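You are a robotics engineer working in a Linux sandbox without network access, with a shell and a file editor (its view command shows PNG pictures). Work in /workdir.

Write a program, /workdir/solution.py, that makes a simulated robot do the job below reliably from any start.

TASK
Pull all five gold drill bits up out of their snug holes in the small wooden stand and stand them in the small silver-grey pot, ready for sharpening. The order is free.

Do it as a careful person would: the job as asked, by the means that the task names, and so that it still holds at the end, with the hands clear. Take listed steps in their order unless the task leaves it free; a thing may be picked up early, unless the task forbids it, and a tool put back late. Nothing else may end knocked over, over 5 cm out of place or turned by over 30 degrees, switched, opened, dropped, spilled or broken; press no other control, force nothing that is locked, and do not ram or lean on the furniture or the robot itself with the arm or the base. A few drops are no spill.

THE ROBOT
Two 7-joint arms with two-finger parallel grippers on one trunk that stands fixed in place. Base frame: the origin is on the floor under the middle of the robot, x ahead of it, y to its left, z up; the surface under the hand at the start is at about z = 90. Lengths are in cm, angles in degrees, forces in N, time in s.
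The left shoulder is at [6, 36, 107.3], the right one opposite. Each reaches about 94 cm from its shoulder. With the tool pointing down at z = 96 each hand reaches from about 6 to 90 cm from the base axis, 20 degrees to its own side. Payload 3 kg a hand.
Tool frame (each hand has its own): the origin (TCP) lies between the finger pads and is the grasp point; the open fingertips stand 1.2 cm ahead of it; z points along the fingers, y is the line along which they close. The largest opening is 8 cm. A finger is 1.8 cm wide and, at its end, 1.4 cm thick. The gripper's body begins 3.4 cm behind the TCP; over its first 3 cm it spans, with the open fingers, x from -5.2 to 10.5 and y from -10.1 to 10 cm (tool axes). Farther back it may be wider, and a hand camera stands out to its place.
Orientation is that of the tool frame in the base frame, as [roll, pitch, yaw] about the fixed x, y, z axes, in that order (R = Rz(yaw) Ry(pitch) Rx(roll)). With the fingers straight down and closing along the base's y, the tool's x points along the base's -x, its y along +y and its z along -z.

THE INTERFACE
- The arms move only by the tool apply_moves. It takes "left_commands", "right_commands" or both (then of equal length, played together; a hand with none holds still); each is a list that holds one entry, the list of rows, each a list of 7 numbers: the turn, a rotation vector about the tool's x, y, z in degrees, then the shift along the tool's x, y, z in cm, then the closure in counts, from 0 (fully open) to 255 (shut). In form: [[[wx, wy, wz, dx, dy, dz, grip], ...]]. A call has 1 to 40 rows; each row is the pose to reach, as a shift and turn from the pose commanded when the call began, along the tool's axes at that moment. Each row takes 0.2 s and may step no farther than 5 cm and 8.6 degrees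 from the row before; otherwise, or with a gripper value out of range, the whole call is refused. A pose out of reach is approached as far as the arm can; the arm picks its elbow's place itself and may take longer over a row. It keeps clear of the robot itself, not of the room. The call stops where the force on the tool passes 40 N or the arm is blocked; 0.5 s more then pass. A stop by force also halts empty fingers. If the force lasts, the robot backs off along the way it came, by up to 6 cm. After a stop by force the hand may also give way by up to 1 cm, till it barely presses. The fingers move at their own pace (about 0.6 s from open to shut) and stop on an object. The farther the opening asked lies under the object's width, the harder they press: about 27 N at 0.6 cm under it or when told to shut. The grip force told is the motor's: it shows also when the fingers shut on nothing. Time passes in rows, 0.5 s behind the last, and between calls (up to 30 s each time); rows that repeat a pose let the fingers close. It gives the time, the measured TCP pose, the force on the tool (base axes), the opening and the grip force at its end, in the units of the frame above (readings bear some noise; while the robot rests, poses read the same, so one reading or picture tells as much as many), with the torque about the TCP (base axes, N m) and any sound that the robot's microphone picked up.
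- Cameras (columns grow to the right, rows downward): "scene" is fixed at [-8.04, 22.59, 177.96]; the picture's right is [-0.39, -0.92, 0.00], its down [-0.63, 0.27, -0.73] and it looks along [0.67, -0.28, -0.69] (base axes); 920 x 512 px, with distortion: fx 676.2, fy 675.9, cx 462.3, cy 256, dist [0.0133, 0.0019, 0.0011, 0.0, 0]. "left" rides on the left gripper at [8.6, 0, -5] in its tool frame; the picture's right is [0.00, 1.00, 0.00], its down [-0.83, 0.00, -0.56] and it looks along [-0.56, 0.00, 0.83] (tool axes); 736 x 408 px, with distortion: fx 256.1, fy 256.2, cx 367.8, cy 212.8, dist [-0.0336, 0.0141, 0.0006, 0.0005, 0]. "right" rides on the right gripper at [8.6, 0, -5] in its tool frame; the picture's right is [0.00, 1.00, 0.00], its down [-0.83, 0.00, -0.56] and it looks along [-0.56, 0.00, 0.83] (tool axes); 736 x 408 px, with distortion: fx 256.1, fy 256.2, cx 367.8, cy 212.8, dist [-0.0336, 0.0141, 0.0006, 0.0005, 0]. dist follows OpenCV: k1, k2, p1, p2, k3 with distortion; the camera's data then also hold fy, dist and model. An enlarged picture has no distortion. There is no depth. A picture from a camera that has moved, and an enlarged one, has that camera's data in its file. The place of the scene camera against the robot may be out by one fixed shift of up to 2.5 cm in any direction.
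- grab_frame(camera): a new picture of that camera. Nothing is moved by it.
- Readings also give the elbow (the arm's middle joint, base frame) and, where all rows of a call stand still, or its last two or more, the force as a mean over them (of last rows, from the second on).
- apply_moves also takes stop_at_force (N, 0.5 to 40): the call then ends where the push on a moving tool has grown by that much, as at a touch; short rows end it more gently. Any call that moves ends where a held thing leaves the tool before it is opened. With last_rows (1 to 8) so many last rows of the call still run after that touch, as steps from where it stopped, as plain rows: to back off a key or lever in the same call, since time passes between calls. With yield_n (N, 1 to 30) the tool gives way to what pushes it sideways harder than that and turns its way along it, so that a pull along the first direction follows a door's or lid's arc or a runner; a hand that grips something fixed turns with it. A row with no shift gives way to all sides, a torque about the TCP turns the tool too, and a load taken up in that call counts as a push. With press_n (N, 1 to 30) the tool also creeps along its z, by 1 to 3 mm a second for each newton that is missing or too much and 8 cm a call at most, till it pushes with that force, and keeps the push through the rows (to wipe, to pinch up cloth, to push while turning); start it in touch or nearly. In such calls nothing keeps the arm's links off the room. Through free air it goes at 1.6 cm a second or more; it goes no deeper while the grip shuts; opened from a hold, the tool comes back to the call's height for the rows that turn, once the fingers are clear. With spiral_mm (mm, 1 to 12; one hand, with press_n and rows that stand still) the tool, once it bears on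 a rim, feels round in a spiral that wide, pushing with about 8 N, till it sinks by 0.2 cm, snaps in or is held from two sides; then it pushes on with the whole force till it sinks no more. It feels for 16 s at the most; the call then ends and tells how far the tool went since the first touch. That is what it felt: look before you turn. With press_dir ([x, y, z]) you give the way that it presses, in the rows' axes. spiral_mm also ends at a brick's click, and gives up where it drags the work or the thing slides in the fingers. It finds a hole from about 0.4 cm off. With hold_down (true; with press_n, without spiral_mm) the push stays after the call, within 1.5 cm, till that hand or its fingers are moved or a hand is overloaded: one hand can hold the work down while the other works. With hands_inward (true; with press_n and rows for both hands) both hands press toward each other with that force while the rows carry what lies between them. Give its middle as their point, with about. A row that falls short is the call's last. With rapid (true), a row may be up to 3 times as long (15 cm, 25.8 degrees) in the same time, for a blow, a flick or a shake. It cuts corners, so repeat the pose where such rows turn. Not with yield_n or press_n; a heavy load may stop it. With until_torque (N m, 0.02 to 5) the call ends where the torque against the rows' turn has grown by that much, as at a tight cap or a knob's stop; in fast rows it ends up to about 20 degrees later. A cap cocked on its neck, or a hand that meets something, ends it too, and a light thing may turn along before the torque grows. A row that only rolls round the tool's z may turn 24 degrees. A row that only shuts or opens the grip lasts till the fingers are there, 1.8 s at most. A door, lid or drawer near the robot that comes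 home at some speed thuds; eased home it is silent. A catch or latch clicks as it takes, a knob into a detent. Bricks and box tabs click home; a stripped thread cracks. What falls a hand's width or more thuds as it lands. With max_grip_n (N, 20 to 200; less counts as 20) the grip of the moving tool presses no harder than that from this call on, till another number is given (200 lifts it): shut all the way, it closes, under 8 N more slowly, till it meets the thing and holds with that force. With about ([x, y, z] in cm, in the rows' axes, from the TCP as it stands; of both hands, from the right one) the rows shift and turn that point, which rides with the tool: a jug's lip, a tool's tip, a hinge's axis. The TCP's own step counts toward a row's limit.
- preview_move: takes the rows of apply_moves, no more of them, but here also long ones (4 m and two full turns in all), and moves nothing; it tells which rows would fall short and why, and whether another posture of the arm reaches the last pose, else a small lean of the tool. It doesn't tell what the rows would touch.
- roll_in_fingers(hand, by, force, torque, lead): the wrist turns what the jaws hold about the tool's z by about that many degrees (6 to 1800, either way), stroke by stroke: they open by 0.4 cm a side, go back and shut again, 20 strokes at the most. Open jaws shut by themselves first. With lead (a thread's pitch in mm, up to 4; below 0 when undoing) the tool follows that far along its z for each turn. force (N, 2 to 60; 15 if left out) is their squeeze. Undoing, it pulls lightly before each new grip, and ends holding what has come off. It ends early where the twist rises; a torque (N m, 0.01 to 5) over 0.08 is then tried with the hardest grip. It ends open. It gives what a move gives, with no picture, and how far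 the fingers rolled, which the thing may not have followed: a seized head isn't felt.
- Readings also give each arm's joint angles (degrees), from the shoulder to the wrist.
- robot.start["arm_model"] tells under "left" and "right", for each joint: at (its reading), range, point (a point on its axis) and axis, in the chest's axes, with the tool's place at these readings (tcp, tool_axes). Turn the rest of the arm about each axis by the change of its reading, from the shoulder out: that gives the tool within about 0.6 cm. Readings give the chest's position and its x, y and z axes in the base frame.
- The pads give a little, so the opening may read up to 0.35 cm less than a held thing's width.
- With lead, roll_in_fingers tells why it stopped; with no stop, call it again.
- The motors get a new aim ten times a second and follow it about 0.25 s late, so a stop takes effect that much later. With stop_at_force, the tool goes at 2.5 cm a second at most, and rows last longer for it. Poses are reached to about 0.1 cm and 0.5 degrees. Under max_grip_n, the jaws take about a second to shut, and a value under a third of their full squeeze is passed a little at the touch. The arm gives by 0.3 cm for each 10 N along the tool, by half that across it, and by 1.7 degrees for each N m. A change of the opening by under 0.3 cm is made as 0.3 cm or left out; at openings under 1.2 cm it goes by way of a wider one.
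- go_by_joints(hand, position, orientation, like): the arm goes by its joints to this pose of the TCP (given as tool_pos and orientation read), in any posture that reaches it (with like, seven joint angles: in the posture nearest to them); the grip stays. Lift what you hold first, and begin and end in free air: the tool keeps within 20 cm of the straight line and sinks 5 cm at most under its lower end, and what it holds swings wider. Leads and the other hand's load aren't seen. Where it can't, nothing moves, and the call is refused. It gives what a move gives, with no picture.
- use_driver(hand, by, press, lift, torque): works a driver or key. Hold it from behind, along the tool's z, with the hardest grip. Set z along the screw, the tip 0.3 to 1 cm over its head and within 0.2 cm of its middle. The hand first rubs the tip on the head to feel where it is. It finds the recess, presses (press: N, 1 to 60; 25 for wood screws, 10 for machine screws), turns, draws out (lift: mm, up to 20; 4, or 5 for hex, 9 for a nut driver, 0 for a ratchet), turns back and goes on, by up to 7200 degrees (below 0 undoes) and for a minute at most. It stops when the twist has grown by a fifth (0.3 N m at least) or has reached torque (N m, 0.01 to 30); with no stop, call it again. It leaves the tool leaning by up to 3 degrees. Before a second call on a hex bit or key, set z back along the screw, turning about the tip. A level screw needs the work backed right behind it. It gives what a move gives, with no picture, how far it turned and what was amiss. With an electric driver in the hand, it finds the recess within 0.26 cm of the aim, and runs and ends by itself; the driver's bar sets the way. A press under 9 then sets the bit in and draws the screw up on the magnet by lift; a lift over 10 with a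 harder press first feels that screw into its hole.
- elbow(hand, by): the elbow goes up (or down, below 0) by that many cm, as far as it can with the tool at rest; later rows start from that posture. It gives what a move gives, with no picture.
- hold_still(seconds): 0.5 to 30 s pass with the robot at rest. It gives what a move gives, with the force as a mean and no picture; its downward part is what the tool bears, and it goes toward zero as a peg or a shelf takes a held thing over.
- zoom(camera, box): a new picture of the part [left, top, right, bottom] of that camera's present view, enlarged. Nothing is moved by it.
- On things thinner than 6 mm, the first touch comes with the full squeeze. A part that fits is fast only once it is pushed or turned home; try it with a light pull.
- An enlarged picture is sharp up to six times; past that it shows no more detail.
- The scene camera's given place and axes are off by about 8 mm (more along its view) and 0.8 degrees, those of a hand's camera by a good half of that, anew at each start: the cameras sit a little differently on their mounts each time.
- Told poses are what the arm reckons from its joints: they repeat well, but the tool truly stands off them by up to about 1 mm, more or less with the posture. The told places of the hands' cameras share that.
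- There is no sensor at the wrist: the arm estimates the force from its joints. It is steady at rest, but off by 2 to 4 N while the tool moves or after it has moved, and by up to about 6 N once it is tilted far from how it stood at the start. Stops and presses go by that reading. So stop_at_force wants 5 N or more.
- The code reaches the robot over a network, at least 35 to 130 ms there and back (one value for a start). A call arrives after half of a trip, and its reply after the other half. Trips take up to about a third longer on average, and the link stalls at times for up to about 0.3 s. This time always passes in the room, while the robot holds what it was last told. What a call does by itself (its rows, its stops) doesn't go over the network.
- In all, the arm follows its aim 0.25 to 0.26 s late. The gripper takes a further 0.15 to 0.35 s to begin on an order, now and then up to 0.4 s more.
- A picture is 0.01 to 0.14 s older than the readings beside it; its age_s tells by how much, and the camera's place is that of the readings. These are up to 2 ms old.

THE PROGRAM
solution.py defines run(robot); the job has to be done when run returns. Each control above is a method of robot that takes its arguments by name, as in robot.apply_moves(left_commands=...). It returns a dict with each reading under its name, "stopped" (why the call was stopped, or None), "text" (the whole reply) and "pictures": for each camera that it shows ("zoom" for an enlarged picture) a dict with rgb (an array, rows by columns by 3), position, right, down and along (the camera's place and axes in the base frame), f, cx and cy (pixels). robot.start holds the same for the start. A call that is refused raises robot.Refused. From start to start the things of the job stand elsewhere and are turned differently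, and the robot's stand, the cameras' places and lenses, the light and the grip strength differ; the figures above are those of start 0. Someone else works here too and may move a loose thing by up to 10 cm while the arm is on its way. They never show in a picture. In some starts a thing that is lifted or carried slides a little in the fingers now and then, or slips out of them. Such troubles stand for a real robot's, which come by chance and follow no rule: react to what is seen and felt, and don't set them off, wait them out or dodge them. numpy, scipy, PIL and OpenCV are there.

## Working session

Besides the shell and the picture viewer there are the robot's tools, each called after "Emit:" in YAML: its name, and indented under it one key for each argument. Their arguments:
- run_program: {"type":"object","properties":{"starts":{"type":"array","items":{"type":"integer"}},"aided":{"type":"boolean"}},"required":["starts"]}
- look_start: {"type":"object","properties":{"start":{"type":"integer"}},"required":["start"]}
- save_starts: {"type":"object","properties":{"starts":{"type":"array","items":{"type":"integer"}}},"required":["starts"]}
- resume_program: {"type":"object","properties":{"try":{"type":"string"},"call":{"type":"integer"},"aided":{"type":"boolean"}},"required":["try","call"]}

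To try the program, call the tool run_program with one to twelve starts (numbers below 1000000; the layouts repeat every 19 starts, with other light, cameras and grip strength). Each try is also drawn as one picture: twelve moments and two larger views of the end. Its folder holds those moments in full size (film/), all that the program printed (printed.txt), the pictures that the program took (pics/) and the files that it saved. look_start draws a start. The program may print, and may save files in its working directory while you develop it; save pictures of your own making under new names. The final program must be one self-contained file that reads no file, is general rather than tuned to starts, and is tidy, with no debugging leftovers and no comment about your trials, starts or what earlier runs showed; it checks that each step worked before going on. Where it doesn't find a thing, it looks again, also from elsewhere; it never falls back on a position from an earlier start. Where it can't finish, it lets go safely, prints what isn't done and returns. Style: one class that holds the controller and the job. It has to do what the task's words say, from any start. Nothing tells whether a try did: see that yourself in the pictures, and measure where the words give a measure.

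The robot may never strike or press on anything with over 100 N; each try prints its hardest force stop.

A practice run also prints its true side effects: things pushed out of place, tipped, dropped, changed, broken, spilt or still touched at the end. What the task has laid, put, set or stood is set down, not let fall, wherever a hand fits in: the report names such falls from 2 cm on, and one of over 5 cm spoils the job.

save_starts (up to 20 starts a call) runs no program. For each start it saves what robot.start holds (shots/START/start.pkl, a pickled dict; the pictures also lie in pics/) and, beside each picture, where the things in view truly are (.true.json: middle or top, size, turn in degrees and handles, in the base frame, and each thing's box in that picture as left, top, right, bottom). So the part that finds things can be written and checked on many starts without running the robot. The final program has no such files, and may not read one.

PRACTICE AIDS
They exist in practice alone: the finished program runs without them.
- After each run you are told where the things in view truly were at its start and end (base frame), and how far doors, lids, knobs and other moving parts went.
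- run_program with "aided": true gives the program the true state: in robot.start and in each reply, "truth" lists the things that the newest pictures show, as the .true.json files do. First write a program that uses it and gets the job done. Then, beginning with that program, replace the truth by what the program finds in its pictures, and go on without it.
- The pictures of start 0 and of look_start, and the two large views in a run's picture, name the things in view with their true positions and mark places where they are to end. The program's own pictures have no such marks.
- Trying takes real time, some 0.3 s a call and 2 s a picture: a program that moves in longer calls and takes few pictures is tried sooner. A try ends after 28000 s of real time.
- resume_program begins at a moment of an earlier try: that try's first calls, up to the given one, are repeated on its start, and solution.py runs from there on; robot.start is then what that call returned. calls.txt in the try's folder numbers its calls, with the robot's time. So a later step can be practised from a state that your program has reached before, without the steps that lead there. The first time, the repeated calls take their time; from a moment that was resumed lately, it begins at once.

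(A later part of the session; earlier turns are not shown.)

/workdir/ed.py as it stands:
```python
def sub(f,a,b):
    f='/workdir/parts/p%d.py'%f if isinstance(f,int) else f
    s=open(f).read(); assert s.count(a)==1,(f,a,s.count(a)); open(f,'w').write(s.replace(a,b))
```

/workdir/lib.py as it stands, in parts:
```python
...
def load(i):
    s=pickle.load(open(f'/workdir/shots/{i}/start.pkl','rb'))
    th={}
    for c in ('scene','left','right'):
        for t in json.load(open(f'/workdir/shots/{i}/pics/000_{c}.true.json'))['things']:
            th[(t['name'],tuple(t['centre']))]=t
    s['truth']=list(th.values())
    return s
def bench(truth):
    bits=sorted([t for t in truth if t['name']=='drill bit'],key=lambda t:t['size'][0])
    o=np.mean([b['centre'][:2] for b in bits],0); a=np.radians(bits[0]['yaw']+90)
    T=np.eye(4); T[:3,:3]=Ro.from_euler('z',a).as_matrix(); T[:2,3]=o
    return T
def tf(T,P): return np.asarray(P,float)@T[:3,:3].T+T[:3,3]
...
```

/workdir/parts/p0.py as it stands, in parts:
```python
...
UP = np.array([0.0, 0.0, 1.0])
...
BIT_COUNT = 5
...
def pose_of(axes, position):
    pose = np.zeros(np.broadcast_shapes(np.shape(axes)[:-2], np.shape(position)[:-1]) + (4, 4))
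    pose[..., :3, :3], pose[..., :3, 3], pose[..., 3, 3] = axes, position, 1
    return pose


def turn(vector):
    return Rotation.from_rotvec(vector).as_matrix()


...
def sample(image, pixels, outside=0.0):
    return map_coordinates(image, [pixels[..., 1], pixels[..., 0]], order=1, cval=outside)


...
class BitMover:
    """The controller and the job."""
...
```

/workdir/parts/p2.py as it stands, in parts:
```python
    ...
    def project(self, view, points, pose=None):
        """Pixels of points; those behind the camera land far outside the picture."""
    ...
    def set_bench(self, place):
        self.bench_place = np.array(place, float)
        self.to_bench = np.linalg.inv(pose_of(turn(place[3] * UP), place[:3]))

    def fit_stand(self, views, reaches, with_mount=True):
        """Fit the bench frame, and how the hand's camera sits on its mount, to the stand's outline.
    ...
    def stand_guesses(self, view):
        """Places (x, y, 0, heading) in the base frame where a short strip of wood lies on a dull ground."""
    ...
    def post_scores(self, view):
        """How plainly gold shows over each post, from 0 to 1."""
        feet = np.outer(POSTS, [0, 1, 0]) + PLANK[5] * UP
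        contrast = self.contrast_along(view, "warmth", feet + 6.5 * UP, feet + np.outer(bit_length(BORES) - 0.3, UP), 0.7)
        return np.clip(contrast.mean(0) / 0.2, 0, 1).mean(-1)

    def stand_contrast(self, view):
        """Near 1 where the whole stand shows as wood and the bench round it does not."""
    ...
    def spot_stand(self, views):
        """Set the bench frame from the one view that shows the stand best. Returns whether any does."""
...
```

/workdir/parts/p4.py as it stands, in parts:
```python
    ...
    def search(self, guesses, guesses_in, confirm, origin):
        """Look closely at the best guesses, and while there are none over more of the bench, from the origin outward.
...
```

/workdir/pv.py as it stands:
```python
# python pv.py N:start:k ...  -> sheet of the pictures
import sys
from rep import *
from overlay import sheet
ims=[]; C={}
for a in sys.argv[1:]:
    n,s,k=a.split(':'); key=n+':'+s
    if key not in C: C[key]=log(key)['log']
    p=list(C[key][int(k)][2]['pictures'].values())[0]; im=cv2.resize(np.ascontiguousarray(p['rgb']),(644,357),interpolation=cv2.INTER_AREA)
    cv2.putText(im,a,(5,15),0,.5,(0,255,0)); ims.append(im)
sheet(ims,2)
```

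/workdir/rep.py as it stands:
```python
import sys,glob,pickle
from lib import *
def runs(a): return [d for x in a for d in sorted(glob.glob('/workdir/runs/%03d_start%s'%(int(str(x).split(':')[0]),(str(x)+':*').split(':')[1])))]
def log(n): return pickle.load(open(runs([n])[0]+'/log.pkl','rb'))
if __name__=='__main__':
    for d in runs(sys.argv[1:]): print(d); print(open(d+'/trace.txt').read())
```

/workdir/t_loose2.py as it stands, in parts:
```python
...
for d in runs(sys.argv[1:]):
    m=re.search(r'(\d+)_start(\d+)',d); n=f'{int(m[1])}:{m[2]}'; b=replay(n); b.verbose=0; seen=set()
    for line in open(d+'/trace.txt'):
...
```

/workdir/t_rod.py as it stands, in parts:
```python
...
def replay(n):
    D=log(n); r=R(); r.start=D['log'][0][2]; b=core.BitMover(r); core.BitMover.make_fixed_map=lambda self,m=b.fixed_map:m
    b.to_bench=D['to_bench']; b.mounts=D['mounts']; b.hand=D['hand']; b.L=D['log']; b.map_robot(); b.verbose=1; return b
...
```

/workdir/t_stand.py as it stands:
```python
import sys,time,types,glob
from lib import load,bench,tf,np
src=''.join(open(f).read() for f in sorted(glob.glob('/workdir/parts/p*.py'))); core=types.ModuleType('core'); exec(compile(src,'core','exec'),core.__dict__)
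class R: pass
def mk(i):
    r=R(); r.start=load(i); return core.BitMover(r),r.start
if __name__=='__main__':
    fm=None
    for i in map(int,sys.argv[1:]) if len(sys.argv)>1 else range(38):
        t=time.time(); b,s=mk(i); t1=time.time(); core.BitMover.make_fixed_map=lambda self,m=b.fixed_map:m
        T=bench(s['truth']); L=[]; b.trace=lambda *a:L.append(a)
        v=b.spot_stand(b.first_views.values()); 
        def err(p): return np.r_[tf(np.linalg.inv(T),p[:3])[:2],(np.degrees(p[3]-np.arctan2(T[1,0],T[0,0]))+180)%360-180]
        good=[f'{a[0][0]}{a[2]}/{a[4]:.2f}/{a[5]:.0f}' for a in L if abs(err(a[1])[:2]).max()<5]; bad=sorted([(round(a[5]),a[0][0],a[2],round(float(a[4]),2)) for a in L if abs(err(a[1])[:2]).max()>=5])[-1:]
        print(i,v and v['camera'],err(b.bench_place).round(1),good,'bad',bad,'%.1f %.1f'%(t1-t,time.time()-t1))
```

```bash
cd /workdir && python rep.py 25:45 | cut -c1-190 | awk '$1>=80 && $1<=146' | grep -v pot_in | head -50; cat > t_calls.py <<'EOF'
from rep import *
D=log(sys.argv[1]); L=D['log']; TB=D['to_bench']; h=D['hand']
for k in range(int(sys.argv[2]),int(sys.argv[3])+1):
    n,a,o=L[k]
    if isinstance(o,str): print(k,n,'REF',o[:100]); continue
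    if n=='grab_frame':
        print(k,[(min(t['size']),tf(TB,t['centre']).round(1).tolist(),t['tilt']) for t in o.get('truth',[]) if t['name']=='drill bit' and (len(sys.argv)<5 or min(t['size'])==float(sys.argv[4]))]); continue
    Rm=TB[:3,:3]@Ro.from_euler('xyz',o[h+'_orientation'],degrees=True).as_matrix()
    print(k,n[:5],tf(TB,o[h+'_tool_pos']).round(1),'z',Rm[:,2].round(2),'x',Rm[:,0].round(2),o[h+'_force'],o[h+'_width'],(o.get('stopped') or '')[20:70], tf(TB,a['position']).round(1) if 'position' in a and o.get('stopped') else '')
EOF
python t_calls.py 25:45 83 99 0.8
```

```text
82 143 grip 1.0 0.81 [ 0.2 -2.  -0.9] [  0.04   0.01 101.78]
85 152 FORCED DROP at [-27.49   0.67 118.  ]
88 158 look 0.1 [-27.69  -5.15 120.06]
90 160 look 0.83 [-49.57  60.64 104.73]
94 167 look 0.29 [-40.77  59.81 108.85]
96 STOP go_by_joints stopped (left hand): the force on the tool passed its limit at 40 N (the readings are from after the stop); the commanded pose is now the measured one
97 172 look 7.17 [ -8.32 -13.51 107.02]
101 179 look 0.55 [-27.18  -9.57 112.63]
103 182 look 6.47 [-14.42  37.43 109.14]
106 187 look 0.36 [-12.27  39.98 103.1 ]
108 191 look 0.61 [-11.57  44.96 105.4 ]
111 196 loose [-21.69  49.02  90.29 -21.59  37.18  91.51] [0.2  0.25 0.26] [0.31 0.67 0.68] [0.34]
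111 196 look 6.5 [ -7.71 -11.71 107.72]
113 199 look 0.34 [ -9.82  15.16 117.67]
115 202 look 0.74 [-18.22  41.06 103.65]
117 206 look 0.31 [-19.49  45.83 103.35]
119 208 look 3.23 [-15.61  45.56 105.14]
121 211 look 1.14 [-40.17  24.28 118.71]
125 217 look 0.61 [-32.75  -4.44 108.2 ]
128 222 look 1.48 [-47.9   14.13 106.37]
131 227 look 0.48 [-33.58  -4.3  106.44]
134 231 look 3.58 [-20.5  -13.37 117.14]
136 235 look 0.38 [ -6.67  -0.11 118.39]
138 238 look 0.25 [-22.58  -9.82 112.52]
140 241 look 0.29 [-20.19  -0.82 109.57]
142 243 potted [0.95 0.84 0.79] [-27.62   0.63 -26.73  -0.08 -29.17  -0.96]
142 243 plan [-0.  -0.  11.8] 1.19 4.49 [-0.34  1.52 -0.29 -1.43 -0.81 -1.93]
142 243 plan [-4.99 -0.   10.69] 0.74 3.94 [-1.3   1.49 -0.89  0.19  0.71 -0.03]
142 243 plan [ 4.99 -0.   10.69] 0.32 4.37 [-1.09  1.1   2.95 -2.96 -0.63 -0.35]
142 243 plan [-8.34 -0.    8.34] 0.59 3.04 [-1.14  1.14 -0.2   0.15  0.72  1.47]
142 243 plan [ 8.34 -0.    8.34] 0.56 3.42 [-2.24  1.73  0.05  0.2  -2.29  1.28]
142 243 plan [-10.69  -0.     4.99] 0.61 4.0 [-1.29  1.21 -0.29  0.18  0.93 -0.96]
142 243 plan [-11.76  -0.     1.03] 1.43 5.07 [-0.46  1.45 -2.21  0.51 -0.94 -2.15]
146 265 grip 1.0 0.89 [ 0.  -0.4  1.4] [ -0.02  -2.95 102.56]
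83 apply [ -0.    0.  109.3] z [ 0.01 -0.   -1.  ] x [-0.  1. -0.] [1.3, -2.7, -2.4] 0.81  
84 go_by [-11.5   1.6 114.1] z [-0.11 -0.13 -0.99] x [-0.97  0.21  0.08] [-0.7, -1.6, -0.8] 0.81  
85 go_by [-27.5   0.7 118. ] z [-0.04 -0.01 -1.  ] x [-0.54 -0.84  0.03] [0.2, -1.2, -0.9] 0.81  
86 apply [-27.5   0.7 118. ] z [-0.04 -0.01 -1.  ] x [-0.54 -0.84  0.03] [0.4, -1.2, -0.6] 0.0  
87 apply [-27.5   0.7 118. ] z [-0.04 -0.01 -1.  ] x [-0.54 -0.84  0.03] [0.3, -1.2, -0.6] 0.0  
88 apply [-27.5   0.7 121. ] z [-0.04 -0.01 -1.  ] x [-0.54 -0.84  0.03] [0.8, 0.2, 0.4] 0.0  
89 go_by [-27.7  -5.1 120.1] z [ 0.05 -0.   -1.  ] x [-0.79 -0.61 -0.03] [1.2, 1.4, 0.0] 0.0  
90 [(0.8, [-27.9, 0.6, 96.3], 0)]
91 go_by [-25.6  42.1 119.8] z [ 0.    0.12 -0.99] x [-0.56 -0.82 -0.1 ] [1.1, -0.4, 0.9] 0.0  
92 go_by [-48.   64.2 113.3] z [-0.19  0.13 -0.97] x [-0.57 -0.82  0.  ] [0.2, -1.6, -1.1] 0.0  
93 go_by [-49.6  60.6 104.7] z [-0.11  0.01 -0.99] x [-0.5  -0.86  0.05] [1.3, -1.5, 0.6] 0.0  
94 [(0.8, [-27.9, 0.6, 96.3], 0)]
95 go_by [-45.9  63.  108.2] z [ 0.02  0.11 -0.99] x [-0.91 -0.41 -0.06] [-2.1, -1.3, -1.0] 0.0  
96 go_by [-42.9  61.2 108.6] z [ 0.05  0.08 -1.  ] x [-1.    0.03 -0.05] [-0.9, 0.0, -0.2] 0.0  the force on the tool passed its limit at 40 N (t [-40.8  59.8 108.8]
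97 apply [-45.   61.3 110.7] z [ 0.05  0.08 -1.  ] x [-1.    0.03 -0.05] [0.8, -0.1, 0.0] 0.0  
98 go_by [-21.2  48.1 123.3] z [ 0.33  0.07 -0.94] x [-0.88 -0.35 -0.33] [0.4, 0.4, -0.3] 0.0  
99 go_by [ -6.5  19.8 118.7] z [ 0.29 -0.02 -0.96] x [-0.86 -0.46 -0.25] [-0.5, 1.4, -1.1] 0.0  
```

```bash
cd /workdir && cat > t_slips.py <<'EOF'
from rep import *
import re
tot=0
for d in sorted(glob.glob('/workdir/runs/0*_start*')):
    try: D=pickle.load(open(d+'/log.pkl','rb'))
    except Exception: continue
    if 'hand' not in D: continue
    L=D['log']; TB=D['to_bench']; h=D['hand']; shut=False; t0=None
    for k,(n,a,o) in enumerate(L):
        if isinstance(o,str) or n in('grab_frame','start'): continue
        if n=='apply_moves' and h+'_commands' in a:
            g=a[h+'_commands'][0][-1][6]
            if g==255 and not shut: t0=o['time']; w=o[h+'_width']; tot+=w>.3
            shut=g==255
        if 'left the tool' in (o.get('stopped') or ''):
            dd=round(w+.02,1); nxt=None
            for j in range(k,len(L)):
                if L[j][0]=='grab_frame':
                    c=[(tf(TB,t['centre']).round(1).tolist(),t['tilt']) for t in L[j][2].get('truth',[]) if t['name']=='drill bit' and abs(min(t['size'])-dd)<.01]
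                    if c: nxt=c[0]; break
            print(d.split('/')[-1],k,n[:5],'dt %.1f'%(o['time']-t0),w,tf(TB,o[h+'_tool_pos']).round(1),nxt)
print(tot)
EOF
python t_slips.py; python - <<'EOF'
from lib import *
seen={}
for i in range(38):
    s=load(i); Ti=np.linalg.inv(bench(s['truth']))
    for t in s['truth']:
        seen.setdefault(t['name'],(tf(Ti,t['centre']).round(1),t['size']))
for k,v in seen.items(): print(k,v)
EOF
```

```text
009_start2 33 apply dt 1.6 0.7 [  0.    2.9 104.9] ([0.0, 3.0, 96.5], 0)
009_start8 69 apply dt 1.5 0.9 [ -0.   -3.  106.1] ([0.1, -3.0, 97.2], 0)
013_start12 73 go_by dt 46.5 0.56 [-12.4  13.2 119.3] ([-22.8, 17.5, 95.6], 1)
013_start13 29 apply dt 1.9 0.51 [ -0.    6.  105.5] None
013_start15 47 apply dt 1.3 0.7 [  0.    3.  104.4] ([0.0, 2.9, 96.4], 0)
013_start15 225 go_by dt 81.2 0.9 [-33.9  16.  119. ] ([-28.9, 18.2, 90.4], 90)
013_start8 185 go_by dt 227.2 0.82 [-22.3   2.8 112.8] ([-22.5, 3.1, 96.0], 0)
019_start35 61 apply dt 2.3 0.81 [ -0.   0. 109.] ([0.0, -0.0, 96.7], 0)
022_start42 20 go_by dt 4.6 0.61 [ -4.8  10.8 110.4] ([-6.3, 15.1, 90.3], 90)
022_start42 85 apply dt 2.0 0.68 [  0.    3.  106.7] ([-0.0, 3.0, 96.3], 0)
022_start51 97 go_by dt 6.0 0.82 [-12.6  -4.  117. ] ([-35.5, 6.6, 96.1], 22)
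023_start51 69 apply dt 1.5 0.75 [ -0.   -0.  105.7] ([-0.0, -0.2, 96.7], 0)
023_start89 66 apply dt 1.4 0.72 [ -0.   -0.  105.5] ([-34.7, 5.5, 95.7], 20)
025_start44 82 apply dt 2.2 0.62 [-4.9  6.3 98.1] ([-11.9, 2.9, 95.5], 0)
025_start45 48 apply dt 1.6 0.68 [ -0.    3.  105.1] ([-0.0, 2.9, 96.3], 0)
025_start47 148 apply dt 1.4 0.82 [  0.   -3.  106.2] ([-35.8, -6.3, 96.0], 23)
025_start48 56 apply dt 1.8 0.7 [ -0.    3.  105.9] ([0.1, 3.0, 96.3], 0)
025_start48 153 go_by dt 7.3 0.83 [-23.7  -9.2 110.3] ([-44.3, -16.5, 96.1], 22)
368Traceback (most recent call last):
  File "<stdin>", line 6, in <module>
KeyError: 'size'
```

```bash
cd /workdir && python pv.py 25:45:94 25:45:108 25:45:119 25:45:90
```

```text
(no output)
```

View /tmp/a.png

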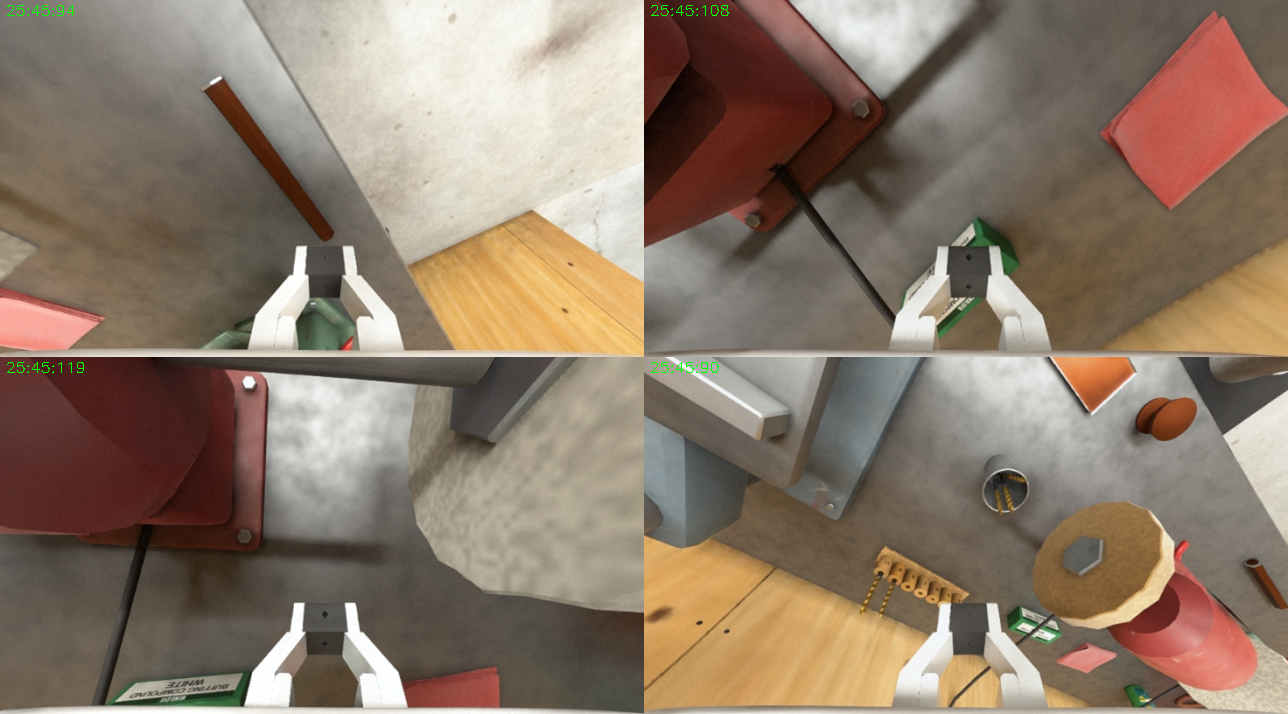

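```bash
cd /workdir && python - <<'EOF'
from lib import *
from rep import *
seen={}
for i in range(19):
    s=load(i); Ti=np.linalg.inv(bench(s['truth']))
    for t in s['truth']:
        seen.setdefault(t['name'],(tf(Ti,t['centre']).round(1),t.get('size')))
    print(i, 'L',tf(Ti,s['left_tool_pos']).round(0),'R',tf(Ti,s['right_tool_pos']).round(0),'base',tf(Ti,[0,0,0]).round(0)[:2],'pot',[tf(Ti,t['centre']).round(0)[:2] for t in s['truth'] if t['name']=='brush pot'])
D=log('25:45')
for n,a,o in D['log']:
    if not isinstance(o,str):
        for t in o.get('truth',[]): seen.setdefault(t['name'],(tf(D['to_bench'],t['centre']).round(1),t.get('size')))
for k,v in seen.items(): print(k,*v)
EOF
```

```text
0 L [-29.  17. 130.] R [ -9. -87. 118.] base [-75. -24.] pot [array([-14.,   6.])]
1 L [-29.  13. 121.] R [-42. -70. 118.] base [-75. -19.] pot [array([-9.,  2.])]
2 L [-45.  -2. 127.] R [-47. -42. 124.] base [-80. -49.] pot [array([-15.,   7.])]
3 L [-37.   6. 123.] R [-47. -31. 120.] base [-80. -29.] pot [array([-48., -13.])]
4 L [-54.  54. 124.] R [-42.  14. 127.] base [-95.  16.] pot [array([-31.,  -6.])]
5 L [-28.  -8. 130.] R [-58. -45. 127.] base [-95. -14.] pot [array([-14., -13.])]
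6 L [-11.  31. 121.] R [-31. -10. 130.] base [-75.  16.] pot [array([-13.,   4.])]
7 L [-26.  14. 123.] R [-23. -79. 120.] base [-75. -14.] pot [array([-28.,  -0.])]
8 L [-29.  10. 124.] R [ -6. -60. 117.] base [-75. -24.] pot [array([-28.,  -4.])]
9 L [-38.   8. 126.] R [-47. -33. 127.] base [-80. -29.] pot [array([-37.,  -7.])]
10 L [-36.  10. 130.] R [-58. -32. 121.] base [-100.    1.] pot [array([-45., -18.])]
11 L [-31.   9. 125.] R [ -6. -60. 117.] base [-75. -24.] pot [array([-47., -10.])]
12 L [-100.   44.  124.] R [-27.   3. 128.] base [-105.   -4.] pot [array([-24.,  18.])]
13 L [-42.   8. 125.] R [-60. -28. 125.] base [-95.   6.] pot [array([-34.,   7.])]
14 L [-23.  29. 127.] R [-36. -13. 121.] base [-75.  16.] pot [array([-24.,  18.])]
15 L [-47. -21. 129.] R [-61. -47. 128.] base [-95. -24.] pot [array([-34.,  13.])]
16 L [-17.  20. 126.] R [-43. -67. 118.] base [-75. -14.] pot [array([-31., -11.])]
17 L [-60.  38. 120.] R [-45.   9. 130.] base [-100.   11.] pot [array([-19., -10.])]
18 L [-36.  12. 122.] R [-47. -32. 124.] base [-80. -29.] pot [array([-20.,  12.])]
drill bit [ 0.  -6.  97.5] [1.0, 1.0, 13.5]
brush pot [-14.5   5.8  94.3] [6.0, 5.8, 8.5]
tapper crank [-32.  -76.5 120. ] None
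sisal buffing wheel [-30.  10. 106.] None
tapper spindle [-32.  -72.  115.1] None
tapper slider [-33.  -72.  115.6] None
aluminum strip [ -7.2 -94.6  90.1] [7.0, 9.0, 0.3]
second strip end [  -8.5 -102.    90.1] None
spray can [  8. -61. 100.] [6.2, 6.2, 20.0]
buffing machine switch [-38.6  31.   95.2] None
drill press speed dial [-25.  -21.5 143. ] None
drilled steel plate [-46.  -52.   90.5] [10.0, 6.0, 1.0]
strip end [-43.  -97.   90.1] None
drill press chuck [-30.  -29.  125.9] None
chuck guard [-32.6 -28.9 127.3] None
drill press quill [-30. -29. 136.] None
plain steel plate [-45.   -1.   90.5] [10.0, 6.0, 1.0]
door knob [-47.   11.   92.4] [4.8, 4.6, 4.8]
cotton buffing wheel [-30.  52. 106.] None
hex bar [-46.   61.   90.9] [20.0, 2.0, 1.7]
wire wheel [-30.  74. 106.] None
compound box [-5. 33. 92.] [13.0, 5.0, 4.0]
shop rag [-2.  61.  90.3] None
oil bottle [  0.  -51.   98.5] [6.0, 4.2, 17.0]
drill press switch [-37.6 -29.  144.2] None
bench grinder switch [-38.5  89.1  95.2] None
```

Emit:
save_starts:
  starts: [100,101,102,103,104,105,106,107,108,109,110,111,112,113,114,115,116,117,118,119]

```text
shots/100: start.pkl, pics/000_scene.true.json, pics/000_right.true.json, pics/000_left.true.json
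shots/101: start.pkl, pics/000_scene.true.json, pics/000_right.true.json, pics/000_left.true.json
shots/102: start.pkl, pics/000_scene.true.json, pics/000_right.true.json, pics/000_left.true.json
shots/103: start.pkl, pics/000_scene.true.json, pics/000_right.true.json, pics/000_left.true.json
shots/104: start.pkl, pics/000_scene.true.json, pics/000_right.true.json, pics/000_left.true.json
shots/105: start.pkl, pics/000_scene.true.json, pics/000_right.true.json, pics/000_left.true.json
shots/106: start.pkl, pics/000_scene.true.json, pics/000_right.true.json, pics/000_left.true.json
shots/107: start.pkl, pics/000_scene.true.json, pics/000_right.true.json, pics/000_left.true.json
shots/108: start.pkl, pics/000_scene.true.json, pics/000_right.true.json, pics/000_left.true.json
shots/109: start.pkl, pics/000_scene.true.json, pics/000_right.true.json, pics/000_left.true.json
shots/110: start.pkl, pics/000_scene.true.json, pics/000_right.true.json, pics/000_left.true.json
shots/111: start.pkl, pics/000_scene.true.json, pics/000_right.true.json, pics/000_left.true.json
shots/112: start.pkl, pics/000_scene.true.json, pics/000_right.true.json, pics/000_left.true.json
shots/113: start.pkl, pics/000_scene.true.json, pics/000_right.true.json, pics/000_left.true.json
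shots/114: start.pkl, pics/000_scene.true.json, pics/000_right.true.json, pics/000_left.true.json
shots/115: start.pkl, pics/000_scene.true.json, pics/000_right.true.json, pics/000_left.true.json
shots/116: start.pkl, pics/000_scene.true.json, pics/000_right.true.json, pics/000_left.true.json
shots/117: start.pkl, pics/000_scene.true.json, pics/000_right.true.json, pics/000_left.true.json
shots/118: start.pkl, pics/000_scene.true.json, pics/000_right.true.json, pics/000_left.true.json
shots/119: start.pkl, pics/000_scene.true.json, pics/000_right.true.json, pics/000_left.true.json
```

```bash
cd /workdir && cat lib.py | head -40
```

```text
import numpy as np, pickle, json, cv2
from scipy.spatial.transform import Rotation as Ro
np.set_printoptions(precision=2,suppress=True,linewidth=200)
def load(i):
    s=pickle.load(open(f'/workdir/shots/{i}/start.pkl','rb'))
    th={}
    for c in ('scene','left','right'):
        for t in json.load(open(f'/workdir/shots/{i}/pics/000_{c}.true.json'))['things']:
            th[(t['name'],tuple(t['centre']))]=t
    s['truth']=list(th.values())
    return s
def bench(truth):
    bits=sorted([t for t in truth if t['name']=='drill bit'],key=lambda t:t['size'][0])
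    o=np.mean([b['centre'][:2] for b in bits],0); a=np.radians(bits[0]['yaw']+90)
    T=np.eye(4); T[:3,:3]=Ro.from_euler('z',a).as_matrix(); T[:2,3]=o
    return T
def tf(T,P): return np.asarray(P,float)@T[:3,:3].T+T[:3,3]
def project(c,P):
    d=np.asarray(P,float)-c['position']; z=d@np.array(c['along']); x=d@np.array(c['right'])/z; y=d@np.array(c['down'])/z
    k=c.get('dist'); 
    if k is not None and len(k):
        r2=x*x+y*y; g=1+k[0]*r2+k[1]*r2*r2+k[4]*r2**3
        x,y=x*g+2*k[2]*x*y+k[3]*(r2+2*x*x),y*g+k[2]*(r2+2*y*y)+2*k[3]*x*y
    return np.stack([c['cx']+c['f']*x,c['cy']+c.get('fy',c['f'])*y],-1),z
def ray(c,uv):
    K=np.array([[c['f'],0,c['cx']],[0,c.get('fy',c['f']),c['cy']],[0,0,1]])
    k=c.get('dist'); k=np.zeros(5) if k is None else np.array(k,float)
    n=cv2.undistortPoints(np.array(uv,float).reshape(-1,1,2),K,k).reshape(-1,2)
    d=n[:,:1]*np.array(c['right'])+n[:,1:]*np.array(c['down'])+np.array(c['along'])
    return d/np.linalg.norm(d,axis=1,keepdims=True)
class Arm:
    def __init__(s,start,h):
        m=start['arm_model'][h]; c=np.array([0,0,107.3])
        s.at=np.radians(m['at']); s.ax=np.array(m['axis']); s.ax/=np.linalg.norm(s.ax,axis=1)[:,None]; s.pt=np.array(m['point'])+c
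        s.tcp=np.array(m['tcp'])+c; s.R=Ro.from_matrix(np.array(m['tool_axes']).T).as_matrix(); s.rng=np.radians(m['range'])
    def fk(s,q):
        R=np.eye(3);t=np.zeros(3);A=[];P=[]
        for i in range(7):
            A.append(R@s.ax[i]);P.append(R@s.pt[i]+t)
            Q=Ro.from_rotvec(s.ax[i]*(q[i]-s.at[i])).as_matrix(); t=t+R@(s.pt[i]-Q@s.pt[i]); R=R@Q
```

Emit:
save_starts:
  starts: [120,121,122,123,124,125,126,127,128,129,130,131,132,133,134,135,136,137,138,139]

```text
shots/120: start.pkl, pics/000_scene.true.json, pics/000_right.true.json, pics/000_left.true.json
shots/121: start.pkl, pics/000_scene.true.json, pics/000_right.true.json, pics/000_left.true.json
shots/122: start.pkl, pics/000_scene.true.json, pics/000_right.true.json, pics/000_left.true.json
shots/123: start.pkl, pics/000_scene.true.json, pics/000_right.true.json, pics/000_left.true.json
shots/124: start.pkl, pics/000_scene.true.json, pics/000_right.true.json, pics/000_left.true.json
shots/125: start.pkl, pics/000_scene.true.json, pics/000_right.true.json, pics/000_left.true.json
shots/126: start.pkl, pics/000_scene.true.json, pics/000_right.true.json, pics/000_left.true.json
shots/127: start.pkl, pics/000_scene.true.json, pics/000_right.true.json, pics/000_left.true.json
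shots/128: start.pkl, pics/000_scene.true.json, pics/000_right.true.json, pics/000_left.true.json
shots/129: start.pkl, pics/000_scene.true.json, pics/000_right.true.json, pics/000_left.true.json
shots/130: start.pkl, pics/000_scene.true.json, pics/000_right.true.json, pics/000_left.true.json
shots/131: start.pkl, pics/000_scene.true.json, pics/000_right.true.json, pics/000_left.true.json
shots/132: start.pkl, pics/000_scene.true.json, pics/000_right.true.json, pics/000_left.true.json
shots/133: start.pkl, pics/000_scene.true.json, pics/000_right.true.json, pics/000_left.true.json
shots/134: start.pkl, pics/000_scene.true.json, pics/000_right.true.json, pics/000_left.true.json
shots/135: start.pkl, pics/000_scene.true.json, pics/000_right.true.json, pics/000_left.true.json
shots/136: start.pkl, pics/000_scene.true.json, pics/000_right.true.json, pics/000_left.true.json
shots/137: start.pkl, pics/000_scene.true.json, pics/000_right.true.json, pics/000_left.true.json
shots/138: start.pkl, pics/000_scene.true.json, pics/000_right.true.json, pics/000_left.true.json
shots/139: start.pkl, pics/000_scene.true.json, pics/000_right.true.json, pics/000_left.true.json
```

Emit:
save_starts:
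  starts: [140,141,142,143,144,145,146,147,148,149,150,151,152,153,154,155,156]

```text
shots/140: start.pkl, pics/000_scene.true.json, pics/000_right.true.json, pics/000_left.true.json
shots/141: start.pkl, pics/000_scene.true.json, pics/000_right.true.json, pics/000_left.true.json
shots/142: start.pkl, pics/000_scene.true.json, pics/000_right.true.json, pics/000_left.true.json
shots/143: start.pkl, pics/000_scene.true.json, pics/000_right.true.json, pics/000_left.true.json
shots/144: start.pkl, pics/000_scene.true.json, pics/000_right.true.json, pics/000_left.true.json
shots/145: start.pkl, pics/000_scene.true.json, pics/000_right.true.json, pics/000_left.true.json
shots/146: start.pkl, pics/000_scene.true.json, pics/000_right.true.json, pics/000_left.true.json
shots/147: start.pkl, pics/000_scene.true.json, pics/000_right.true.json, pics/000_left.true.json
shots/148: start.pkl, pics/000_scene.true.json, pics/000_right.true.json, pics/000_left.true.json
shots/149: start.pkl, pics/000_scene.true.json, pics/000_right.true.json, pics/000_left.true.json
shots/150: start.pkl, pics/000_scene.true.json, pics/000_right.true.json, pics/000_left.true.json
shots/151: start.pkl, pics/000_scene.true.json, pics/000_right.true.json, pics/000_left.true.json
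shots/152: start.pkl, pics/000_scene.true.json, pics/000_right.true.json, pics/000_left.true.json
shots/153: start.pkl, pics/000_scene.true.json, pics/000_right.true.json, pics/000_left.true.json
shots/154: start.pkl, pics/000_scene.true.json, pics/000_right.true.json, pics/000_left.true.json
shots/155: start.pkl, pics/000_scene.true.json, pics/000_right.true.json, pics/000_left.true.json
shots/156: start.pkl, pics/000_scene.true.json, pics/000_right.true.json, pics/000_left.true.json
```

```bash
cd /workdir && cat > t_first.py <<'EOF'
from t_stand import *
import multiprocessing as mp,pickle
def cands(b,views,T):
    out=[]
    def err(p): return np.r_[tf(np.linalg.inv(T),p[:3])[:2],(np.degrees(p[3]-np.arctan2(T[1,0],T[0,0]))+180)%360-180]
    for v in views:
        for g in b.stand_guesses(v):
            for sh in (0,-1.5,1.5):
                b.set_bench(g+sh*np.r_[core.turn(g[3]*core.UP)[:,1],0]); a=b.fit_stand([v],(10,6,4,3),with_mount=False)[0]
                out.append((v['camera'],sh,a,float(np.sort(b.post_scores(v))[-5:].mean()),float(b.stand_contrast(v)),err(b.bench_place)))
    return out
def one(i):
    b,s=mk(i); core.BitMover.make_fixed_map=lambda self,m=b.fixed_map:m
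    return i,cands(b,b.first_views.values(),bench(s['truth']))
if __name__=='__main__':
    R=mp.Pool(2).map(one,list(range(38))+list(range(100,157))); pickle.dump(R,open('first.pkl','wb'))
EOF
time python t_first.py; cat > t_first2.py <<'EOF'
import pickle,numpy as np
np.set_printoptions(precision=1,suppress=True)
R=pickle.load(open('first.pkl','rb')); rows=[]
for i,C in R:
    q=lambda c:c[2]*c[4]*(.3+c[3]); good=lambda c:abs(c[5][:2]).max()<5 and abs(c[5][2])<10
    G=[c for c in C if good(c)]; B=[c for c in C if not good(c)]
    g0=max([q(c) for c in G if c[1]==0]+[0]); g=max(G,key=q) if G else None; bb=max(B,key=q) if B else None
    rows.append((g and q(g) or 0,g0,bb and q(bb) or 0,i,g,bb))
print('lowest true'); [print('%.0f %.0f %.0f'%r[:3],r[3],r[3]%19,r[4] and (r[4][0],r[4][2],round(r[4][3],2),round(r[4][4],2),r[4][5])) for r in sorted(rows,key=lambda r:r[0])[:10]]
print('highest false'); [print('%.0f %.0f %.0f'%r[:3],r[3],r[3]%19,(r[5][0],r[5][2],round(r[5][3],2),round(r[5][4],2),r[5][5])) for r in sorted(rows,key=lambda r:-r[2])[:10]]
print('max err',np.max([abs(r[4][5]) for r in rows if r[4]],0), 'min g0',sorted(round(r[1]) for r in rows)[:10])
EOF
python t_first2.py
```

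```text
lowest true
35 35 29 130 16 ('scene', 125, 0.59, 0.32, array([-0.4, -2.6,  0.6]))
37 37 20 1 1 ('left', 73, 0.7, 0.51, array([-0.1, -0.1, -1. ]))
38 38 4 134 1 ('scene', 57, 0.48, 0.87, array([2. , 0. , 0.9]))
42 40 4 12 12 ('scene', 45, 0.71, 0.91, array([ 1.4, -1.9,  0.7]))
43 43 4 33 14 ('left', 45, 0.92, 0.78, array([-0.6,  0.1,  1. ]))
45 43 24 144 11 ('left', 53, 0.8, 0.76, array([-0.8,  0.1,  2.1]))
46 45 3 155 3 ('left', 63, 0.58, 0.82, array([-0.7, -0.5,  1.1]))
47 47 11 145 12 ('scene', 75, 0.56, 0.73, array([ 1.4, -3.5,  0.1]))
48 39 23 28 9 ('scene', 58, 0.56, 0.96, array([-0.2, -2. , -0.1]))
48 48 6 117 3 ('left', 64, 0.6, 0.84, array([-0.2, -0.1,  0. ]))
highest false
74 72 31 133 0 ('left', 56, 0.35, 0.86, array([-20.7,  14.2,  92.3]))
63 63 31 136 3 ('left', 59, 0.28, 0.9, array([-16.1,  15.2,  94.6]))
35 35 29 130 16 ('scene', 72, 0.16, 0.89, array([-52.2, -71.5, -22.8]))
50 50 29 156 4 ('right', 89, 0.05, 0.93, array([-25.6,  11.3, -89.7]))
66 63 28 9 9 ('left', 80, 0.11, 0.84, array([-18.1,  12.7,  92.9]))
60 60 28 4 4 ('right', 64, 0.19, 0.89, array([-23.6,  13.1, -87.6]))
63 63 27 141 8 ('left', 90, 0.01, 0.96, array([-18.1,   9.7,  90.3]))
66 66 26 7 7 ('scene', 45, 0.69, 0.58, array([2.2, 6.6, 2.6]))
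75 74 25 13 13 ('left', 68, 0.18, 0.78, array([-14.2,   5.6,  85.1]))
45 43 24 144 11 ('left', 75, 0.03, 0.99, array([-20.7,  11.4,  90.8]))
max err [3.6 3.5 2.1] min g0 [33, 34, 35, 37, 38, 39, 40, 43, 43, 45]
real	2m1.888s
user	3m51.505s
sys	0m4.215s
```

```bash
cd /workdir && cat > t_first3.py <<'EOF'
from t_stand import *
import multiprocessing as mp,pickle
R=pickle.load(open('first.pkl','rb'))
def setting(b,views):
    y,k=np.mgrid[-24:30:3,0:8].reshape(2,-1)
    wall=np.c_[0*y+19,y,92+1.5*k]; ben=np.c_[6+1.5*k,y,0*y+90]
    sh=[]
    for P in (wall,ben):
        w=np.concatenate([core.sample(v['warmth'],b.project(v,P),np.nan) for v in views]); sh.append(((w>.2).sum(),np.isfinite(w).sum()))
    return sh
def one(r):
    i,C=r; b,s=mk(i); core.BitMover.make_fixed_map=lambda self,m=b.fixed_map:m; T=bench(s['truth']); out=[]
    for c in C:
        e=c[5]; b.set_bench(np.r_[tf(T,np.r_[e[:2],0]),np.arctan2(T[1,0],T[0,0])+np.radians(e[2])])
        out.append(c+(setting(b,b.first_views.values()),setting(b,[b.first_views[c[0]]])))
    return i,out
if __name__=='__main__':
    R=mp.Pool(2).map(one,R); pickle.dump(R,open('first3.pkl','wb'))
EOF
python t_first3.py; cat > t_first4.py <<'EOF'
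import pickle,numpy as np,sys
np.set_printoptions(precision=1,suppress=True)
R=pickle.load(open('first3.pkl','rb')); rows=[]; K=int(sys.argv[1])
def ctx(c): (a,n),(b,m)=c[K]; return max(a/(n+1)-b/(m+1),0)
for i,C in R:
    q=lambda c:c[2]*c[4]*(.3+c[3])*(.1+ctx(c)); good=lambda c:abs(c[5][:2]).max()<5 and abs(c[5][2])<10
    G=[c for c in C if good(c)]; B=[c for c in C if not good(c)]
    g=max(G,key=q); bb=max(B,key=q) if B else None
    rows.append((q(g),bb and q(bb) or 0,i,g,bb))
f=lambda c:(c[0],c[2],round(c[3],2),round(c[4],2),round(float(ctx(c)),2),c[5])
print('lowest true'); [print('%.0f %.0f'%r[:2],r[2],r[2]%19,f(r[3])) for r in sorted(rows,key=lambda r:r[0])[:6]]
print('highest false'); [print('%.0f %.0f'%r[:2],r[2],r[2]%19,f(r[4])) for r in sorted(rows,key=lambda r:-r[1]/r[0])[:6]]
print('min ctx true',sorted(round(float(ctx(r[3])),2) for r in rows)[:8])
EOF
python t_first4.py 6; python t_first4.py 7
```

```text
lowest true
4 3 130 16 ('left', 35, 0.88, 0.79, 0.02, array([0.4, 0.8, 1.7]))
4 1 33 14 ('left', 45, 0.92, 0.78, 0.0, array([-0.6,  0.1,  1. ]))
8 3 104 9 ('scene', 102, 0.53, 0.89, 0.0, array([0.2, 0. , 0.4]))
11 2 145 12 ('scene', 75, 0.56, 0.73, 0.13, array([ 1.4, -3.5,  0.1]))
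13 1 134 1 ('scene', 57, 0.48, 0.87, 0.24, array([2. , 0. , 0.9]))
14 5 109 14 ('right', 66, 0.83, 0.83, 0.13, array([ 0.1, -0.4, -0.4]))
highest false
4 3 130 16 ('scene', 72, 0.16, 0.89, 0.0, array([-52.2, -71.5, -22.8]))
31 17 148 15 ('scene', 43, 0.55, 0.64, 0.64, array([ 5.1, -4.1,  0.8]))
16 7 1 1 ('right', 70, 0.0, 0.6, 0.48, array([ 28.1, -67.4, -90. ]))
32 14 7 7 ('scene', 45, 0.69, 0.58, 0.45, array([2.2, 6.6, 2.6]))
14 5 109 14 ('scene', 79, 0.11, 0.75, 0.12, array([  2.9, -68. ,   8.8]))
18 6 35 16 ('left', 73, 0.11, 0.71, 0.2, array([-23.4,   6.8,  87.5]))
min ctx true [0.0, 0.0, 0.02, 0.13, 0.13, 0.16, 0.23, 0.24]
lowest true
4 1 33 14 ('left', 45, 0.92, 0.78, 0.0, array([-0.6,  0.1,  1. ]))
5 3 130 16 ('left', 35, 0.88, 0.79, 0.05, array([0.4, 0.8, 1.7]))
10 7 144 11 ('left', 52, 0.8, 0.77, 0.12, array([-0.8,  0.1,  2. ]))
12 1 145 12 ('scene', 75, 0.56, 0.73, 0.16, array([ 1.4, -3.5,  0.1]))
13 2 117 3 ('scene', 50, 0.88, 0.81, 0.18, array([ 1. , -2. , -0.2]))
22 13 1 1 ('left', 73, 0.7, 0.51, 0.51, array([-0.1, -0.1, -1. ]))
highest false
10 7 144 11 ('left', 51, 0.3, 0.29, 0.7, array([ 15.4, -75.4,  32.8]))
5 3 130 16 ('scene', 72, 0.16, 0.89, 0.0, array([-52.2, -71.5, -22.8]))
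22 13 1 1 ('right', 70, 0.0, 0.6, 0.95, array([ 28.1, -67.4, -90. ]))
41 19 148 15 ('scene', 43, 0.55, 0.64, 0.72, array([ 5.1, -4.1,  0.8]))
62 26 150 17 ('scene', 40, 0.42, 0.82, 0.98, array([1.4, 5.2, 1. ]))
46 15 28 9 ('scene', 70, 0.08, 0.85, 0.59, array([  0.9, -66.8,   6.9]))
min ctx true [0.0, 0.05, 0.12, 0.16, 0.18, 0.24, 0.47, 0.48]
```

```bash
cd /workdir && cat > t_first5.py <<'EOF'
import pickle,numpy as np,sys
np.set_printoptions(precision=1,suppress=True)
R=pickle.load(open('first.pkl','rb'))
good=lambda c:abs(c[5][:2]).max()<5 and abs(c[5][2])<10
bad=lambda c:abs(c[5][:2]).max()>10 or abs(c[5][2])>20
for name,q0 in (('old',lambda c:c[2]*c[4]*(.3+c[3])),('g+.05',lambda c:c[2]*c[4]*(.05+c[3])),('min80',lambda c:min(c[2],70)*c[4]*(.05+c[3])),('g2',lambda c:c[2]*c[4]*(.02+c[3]**2)),('g1.5',lambda c:c[2]*c[4]*(.02+c[3]**1.5))):
  for sh in (0,1):
    rows=[]
    for i,C in R:
        C=[c for c in C if sh or c[1]==0]; q=q0
        g=max([q(c) for c in C if good(c)]+[0]); b=max([q(c) for c in C if bad(c)]+[0]); top=max(C,key=q); rows.append((g,b,i,abs(top[5])))
    print(name,sh,'true',[(round(r[0]),r[2]) for r in sorted(rows)[:4]],'false',[round(r[1]) for r in sorted(rows,key=lambda r:-r[1])[:4]],'ratio',[(round(r[1]/r[0],2),r[2]) for r in sorted(rows,key=lambda r:-r[1]/r[0])[:3]],np.max([r[3] for r in rows],0))
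EOF
python t_first5.py
```

```text
old 0 true [(33, 126), (34, 148), (35, 130), (37, 1)] false [31, 31, 29, 28] ratio [(0.78, 130), (0.58, 156), (0.56, 144)] [3.6 3.5 2.1]
old 1 true [(35, 130), (37, 1), (38, 134), (42, 12)] false [31, 31, 29, 29] ratio [(0.82, 130), (0.58, 156), (0.55, 1)] [3.6 3.5 2.1]
g+.05 0 true [(25, 126), (26, 130), (26, 134), (27, 148)] false [19, 17, 14, 13] ratio [(0.49, 130), (0.34, 136), (0.33, 133)] [3.6 3.5 2.1]
g+.05 1 true [(26, 130), (26, 134), (28, 1), (31, 12)] false [19, 17, 14, 13] ratio [(0.51, 130), (0.34, 136), (0.32, 1)] [3.6 3.5 2.1]
min80 0 true [(25, 126), (26, 130), (26, 134), (26, 1)] false [19, 17, 14, 13] ratio [(0.49, 130), (0.34, 136), (0.33, 133)] [3.6 3.5 2.1]
min80 1 true [(26, 130), (26, 134), (26, 1), (31, 145)] false [19, 17, 14, 13] ratio [(0.5, 130), (0.34, 136), (0.34, 1)] [3.6 3.5 2.1]
g2 0 true [(13, 134), (15, 28), (17, 126), (18, 145)] false [7, 6, 6, 5] ratio [(0.16, 111), (0.14, 14), (0.13, 35)] [3.6 3.5 3.7]
g2 1 true [(15, 134), (18, 145), (18, 28), (19, 155)] false [7, 6, 6, 6] ratio [(0.16, 111), (0.16, 25), (0.14, 14)] [3.6 3.5 3.7]
g1.5 0 true [(17, 134), (20, 28), (20, 126), (22, 1)] false [11, 9, 8, 8] ratio [(0.21, 130), (0.2, 111), (0.2, 133)] [3.6 3.5 2.1]
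g1.5 1 true [(18, 134), (22, 1), (23, 130), (24, 145)] false [11, 9, 8, 8] ratio [(0.22, 130), (0.19, 111), (0.19, 133)] [3.6 3.5 3.7]
```

```bash
cd /workdir && cat > e4.py <<'EOF'
from ed import sub
sub(2, '''    def set_bench(self, place):
        self.bench_place = np.array(place, float)
        self.to_bench = np.linalg.inv(pose_of(turn(place[3] * UP), place[:3]))
''', '''    def set_bench(self, place, along_row=0):
        axes = turn(place[3] * UP)
        self.bench_place = place + along_row * np.r_[axes[:, 1], 0]
        self.to_bench = np.linalg.inv(pose_of(axes, self.bench_place[:3]))
''')
sub(2, '''            self.set_bench(place + shift * np.r_[turn(place[3] * UP)[:, 1], 0])
''', '''            self.set_bench(place, shift)
''')
sub(2, '''    def spot_stand(self, views):
        """Set the bench frame from the one view that shows the stand best. Returns whether any does."""
        best, place, found = 15, self.bench_place, False
        for view in views:
            for guess in self.stand_guesses(view):
                self.set_bench(guess)
                agreeing = self.fit_stand([view], (10, 6, 4, 3), with_mount=False)[0]
                gold = np.sort(self.post_scores(view))[-BIT_COUNT:].mean()
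                wooden = self.stand_contrast(view)
                quality = agreeing * wooden * (0.3 + gold)
                if quality > best:
                    best, place, found = quality, self.bench_place, True
''', '''    def spot_stand(self, views, within=np.inf):
        """Set the bench frame, within so far of where it is, from the view that shows the stand best. Returns whether any does."""
        before = self.bench_place
        best, place, found = 12, before, False
        for view in views:
            guesses = [guess for guess in self.stand_guesses(view) if np.linalg.norm(guess[:2] - before[:2]) < within]
            for guess, shift in product(guesses, (0, -1.5, 1.5)):
                self.set_bench(guess, shift)
                agreeing = self.fit_stand([view], (10, 6, 4, 3), with_mount=False)[0]
                gold = np.sort(self.post_scores(view))[-BIT_COUNT:].mean()
                quality = agreeing * self.stand_contrast(view) * (0.02 + gold ** 1.5)
                if quality > best:
                    best, place, found = quality, self.bench_place, True
''')
sub(0, '''from contextlib import suppress
''', '''from contextlib import suppress
from itertools import product
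''')
sub(4, '''self.spot_stand(views[-1:])):''', '''self.spot_stand(views[-1:], within=10)):''')
sub(0, '''    (-38, 19, -130, -38, 90, 200),''', '''    (-43, 19, 67, 130, 90, 120),                                             # bench grinder
    (-38, 19, -130, -38, 90, 200),''')
EOF
python e4.py; cat > t_near.py <<'EOF'
from t_rod import *
from rep import runs
import re,multiprocessing as mp
def one(d):
    m=re.search(r'(\d+)_start(\d+)',d); n=f'{int(m[1])}:{m[2]}'; b=replay(n); T=np.linalg.inv(b.to_bench); L=[]; b.trace=lambda *a:L.append(a[1])
    b.mounts={k:np.zeros(6) for k in b.mounts}; k=[j for j,l in enumerate(b.L) if l[0]=='grab_frame'][0]
    b.spot_stand(b.first_views.values()); v=view(b,k); b.spot_stand([v],10); p=b.bench_place
    return n,np.round(L),np.r_[tf(np.linalg.inv(T),p[:3])[:2],(np.degrees(p[3]-np.arctan2(T[1,0],T[0,0]))+180)%360-180].round(1)
if __name__=='__main__':
    R=mp.Pool(2).map(one,runs(sys.argv[1:])); print(len(R)); [print(*r) for r in sorted(R,key=lambda r:r[1][1])[:8]]; print(np.max([abs(r[2]) for r in R],0)); [print(*r) for r in R if r[0]=='25:46']
EOF
python t_near.py 19 21 22 23 24 25
```

```text
36
22:54 [26. 18.] [-0.6  0.3  1.3]
23:54 [26. 23.] [-0.5  0.3  1.5]
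25:44 [48. 30.] [-0.1  0.1 -0.6]
24:43 [72. 32.] [-0.5 -0.4  1.2]
25:45 [36. 32.] [ 0.1 -0.3  1. ]
25:43 [72. 34.] [-0.4 -0.4  1.4]
19:33 [32. 35.] [-0.5  0.  -0.4]
25:47 [57. 41.] [-0.   0.3 -0.3]
[0.9 0.7 1.5]
25:46 [77. 63.] [ 0.2 -0.3  0.3]
```

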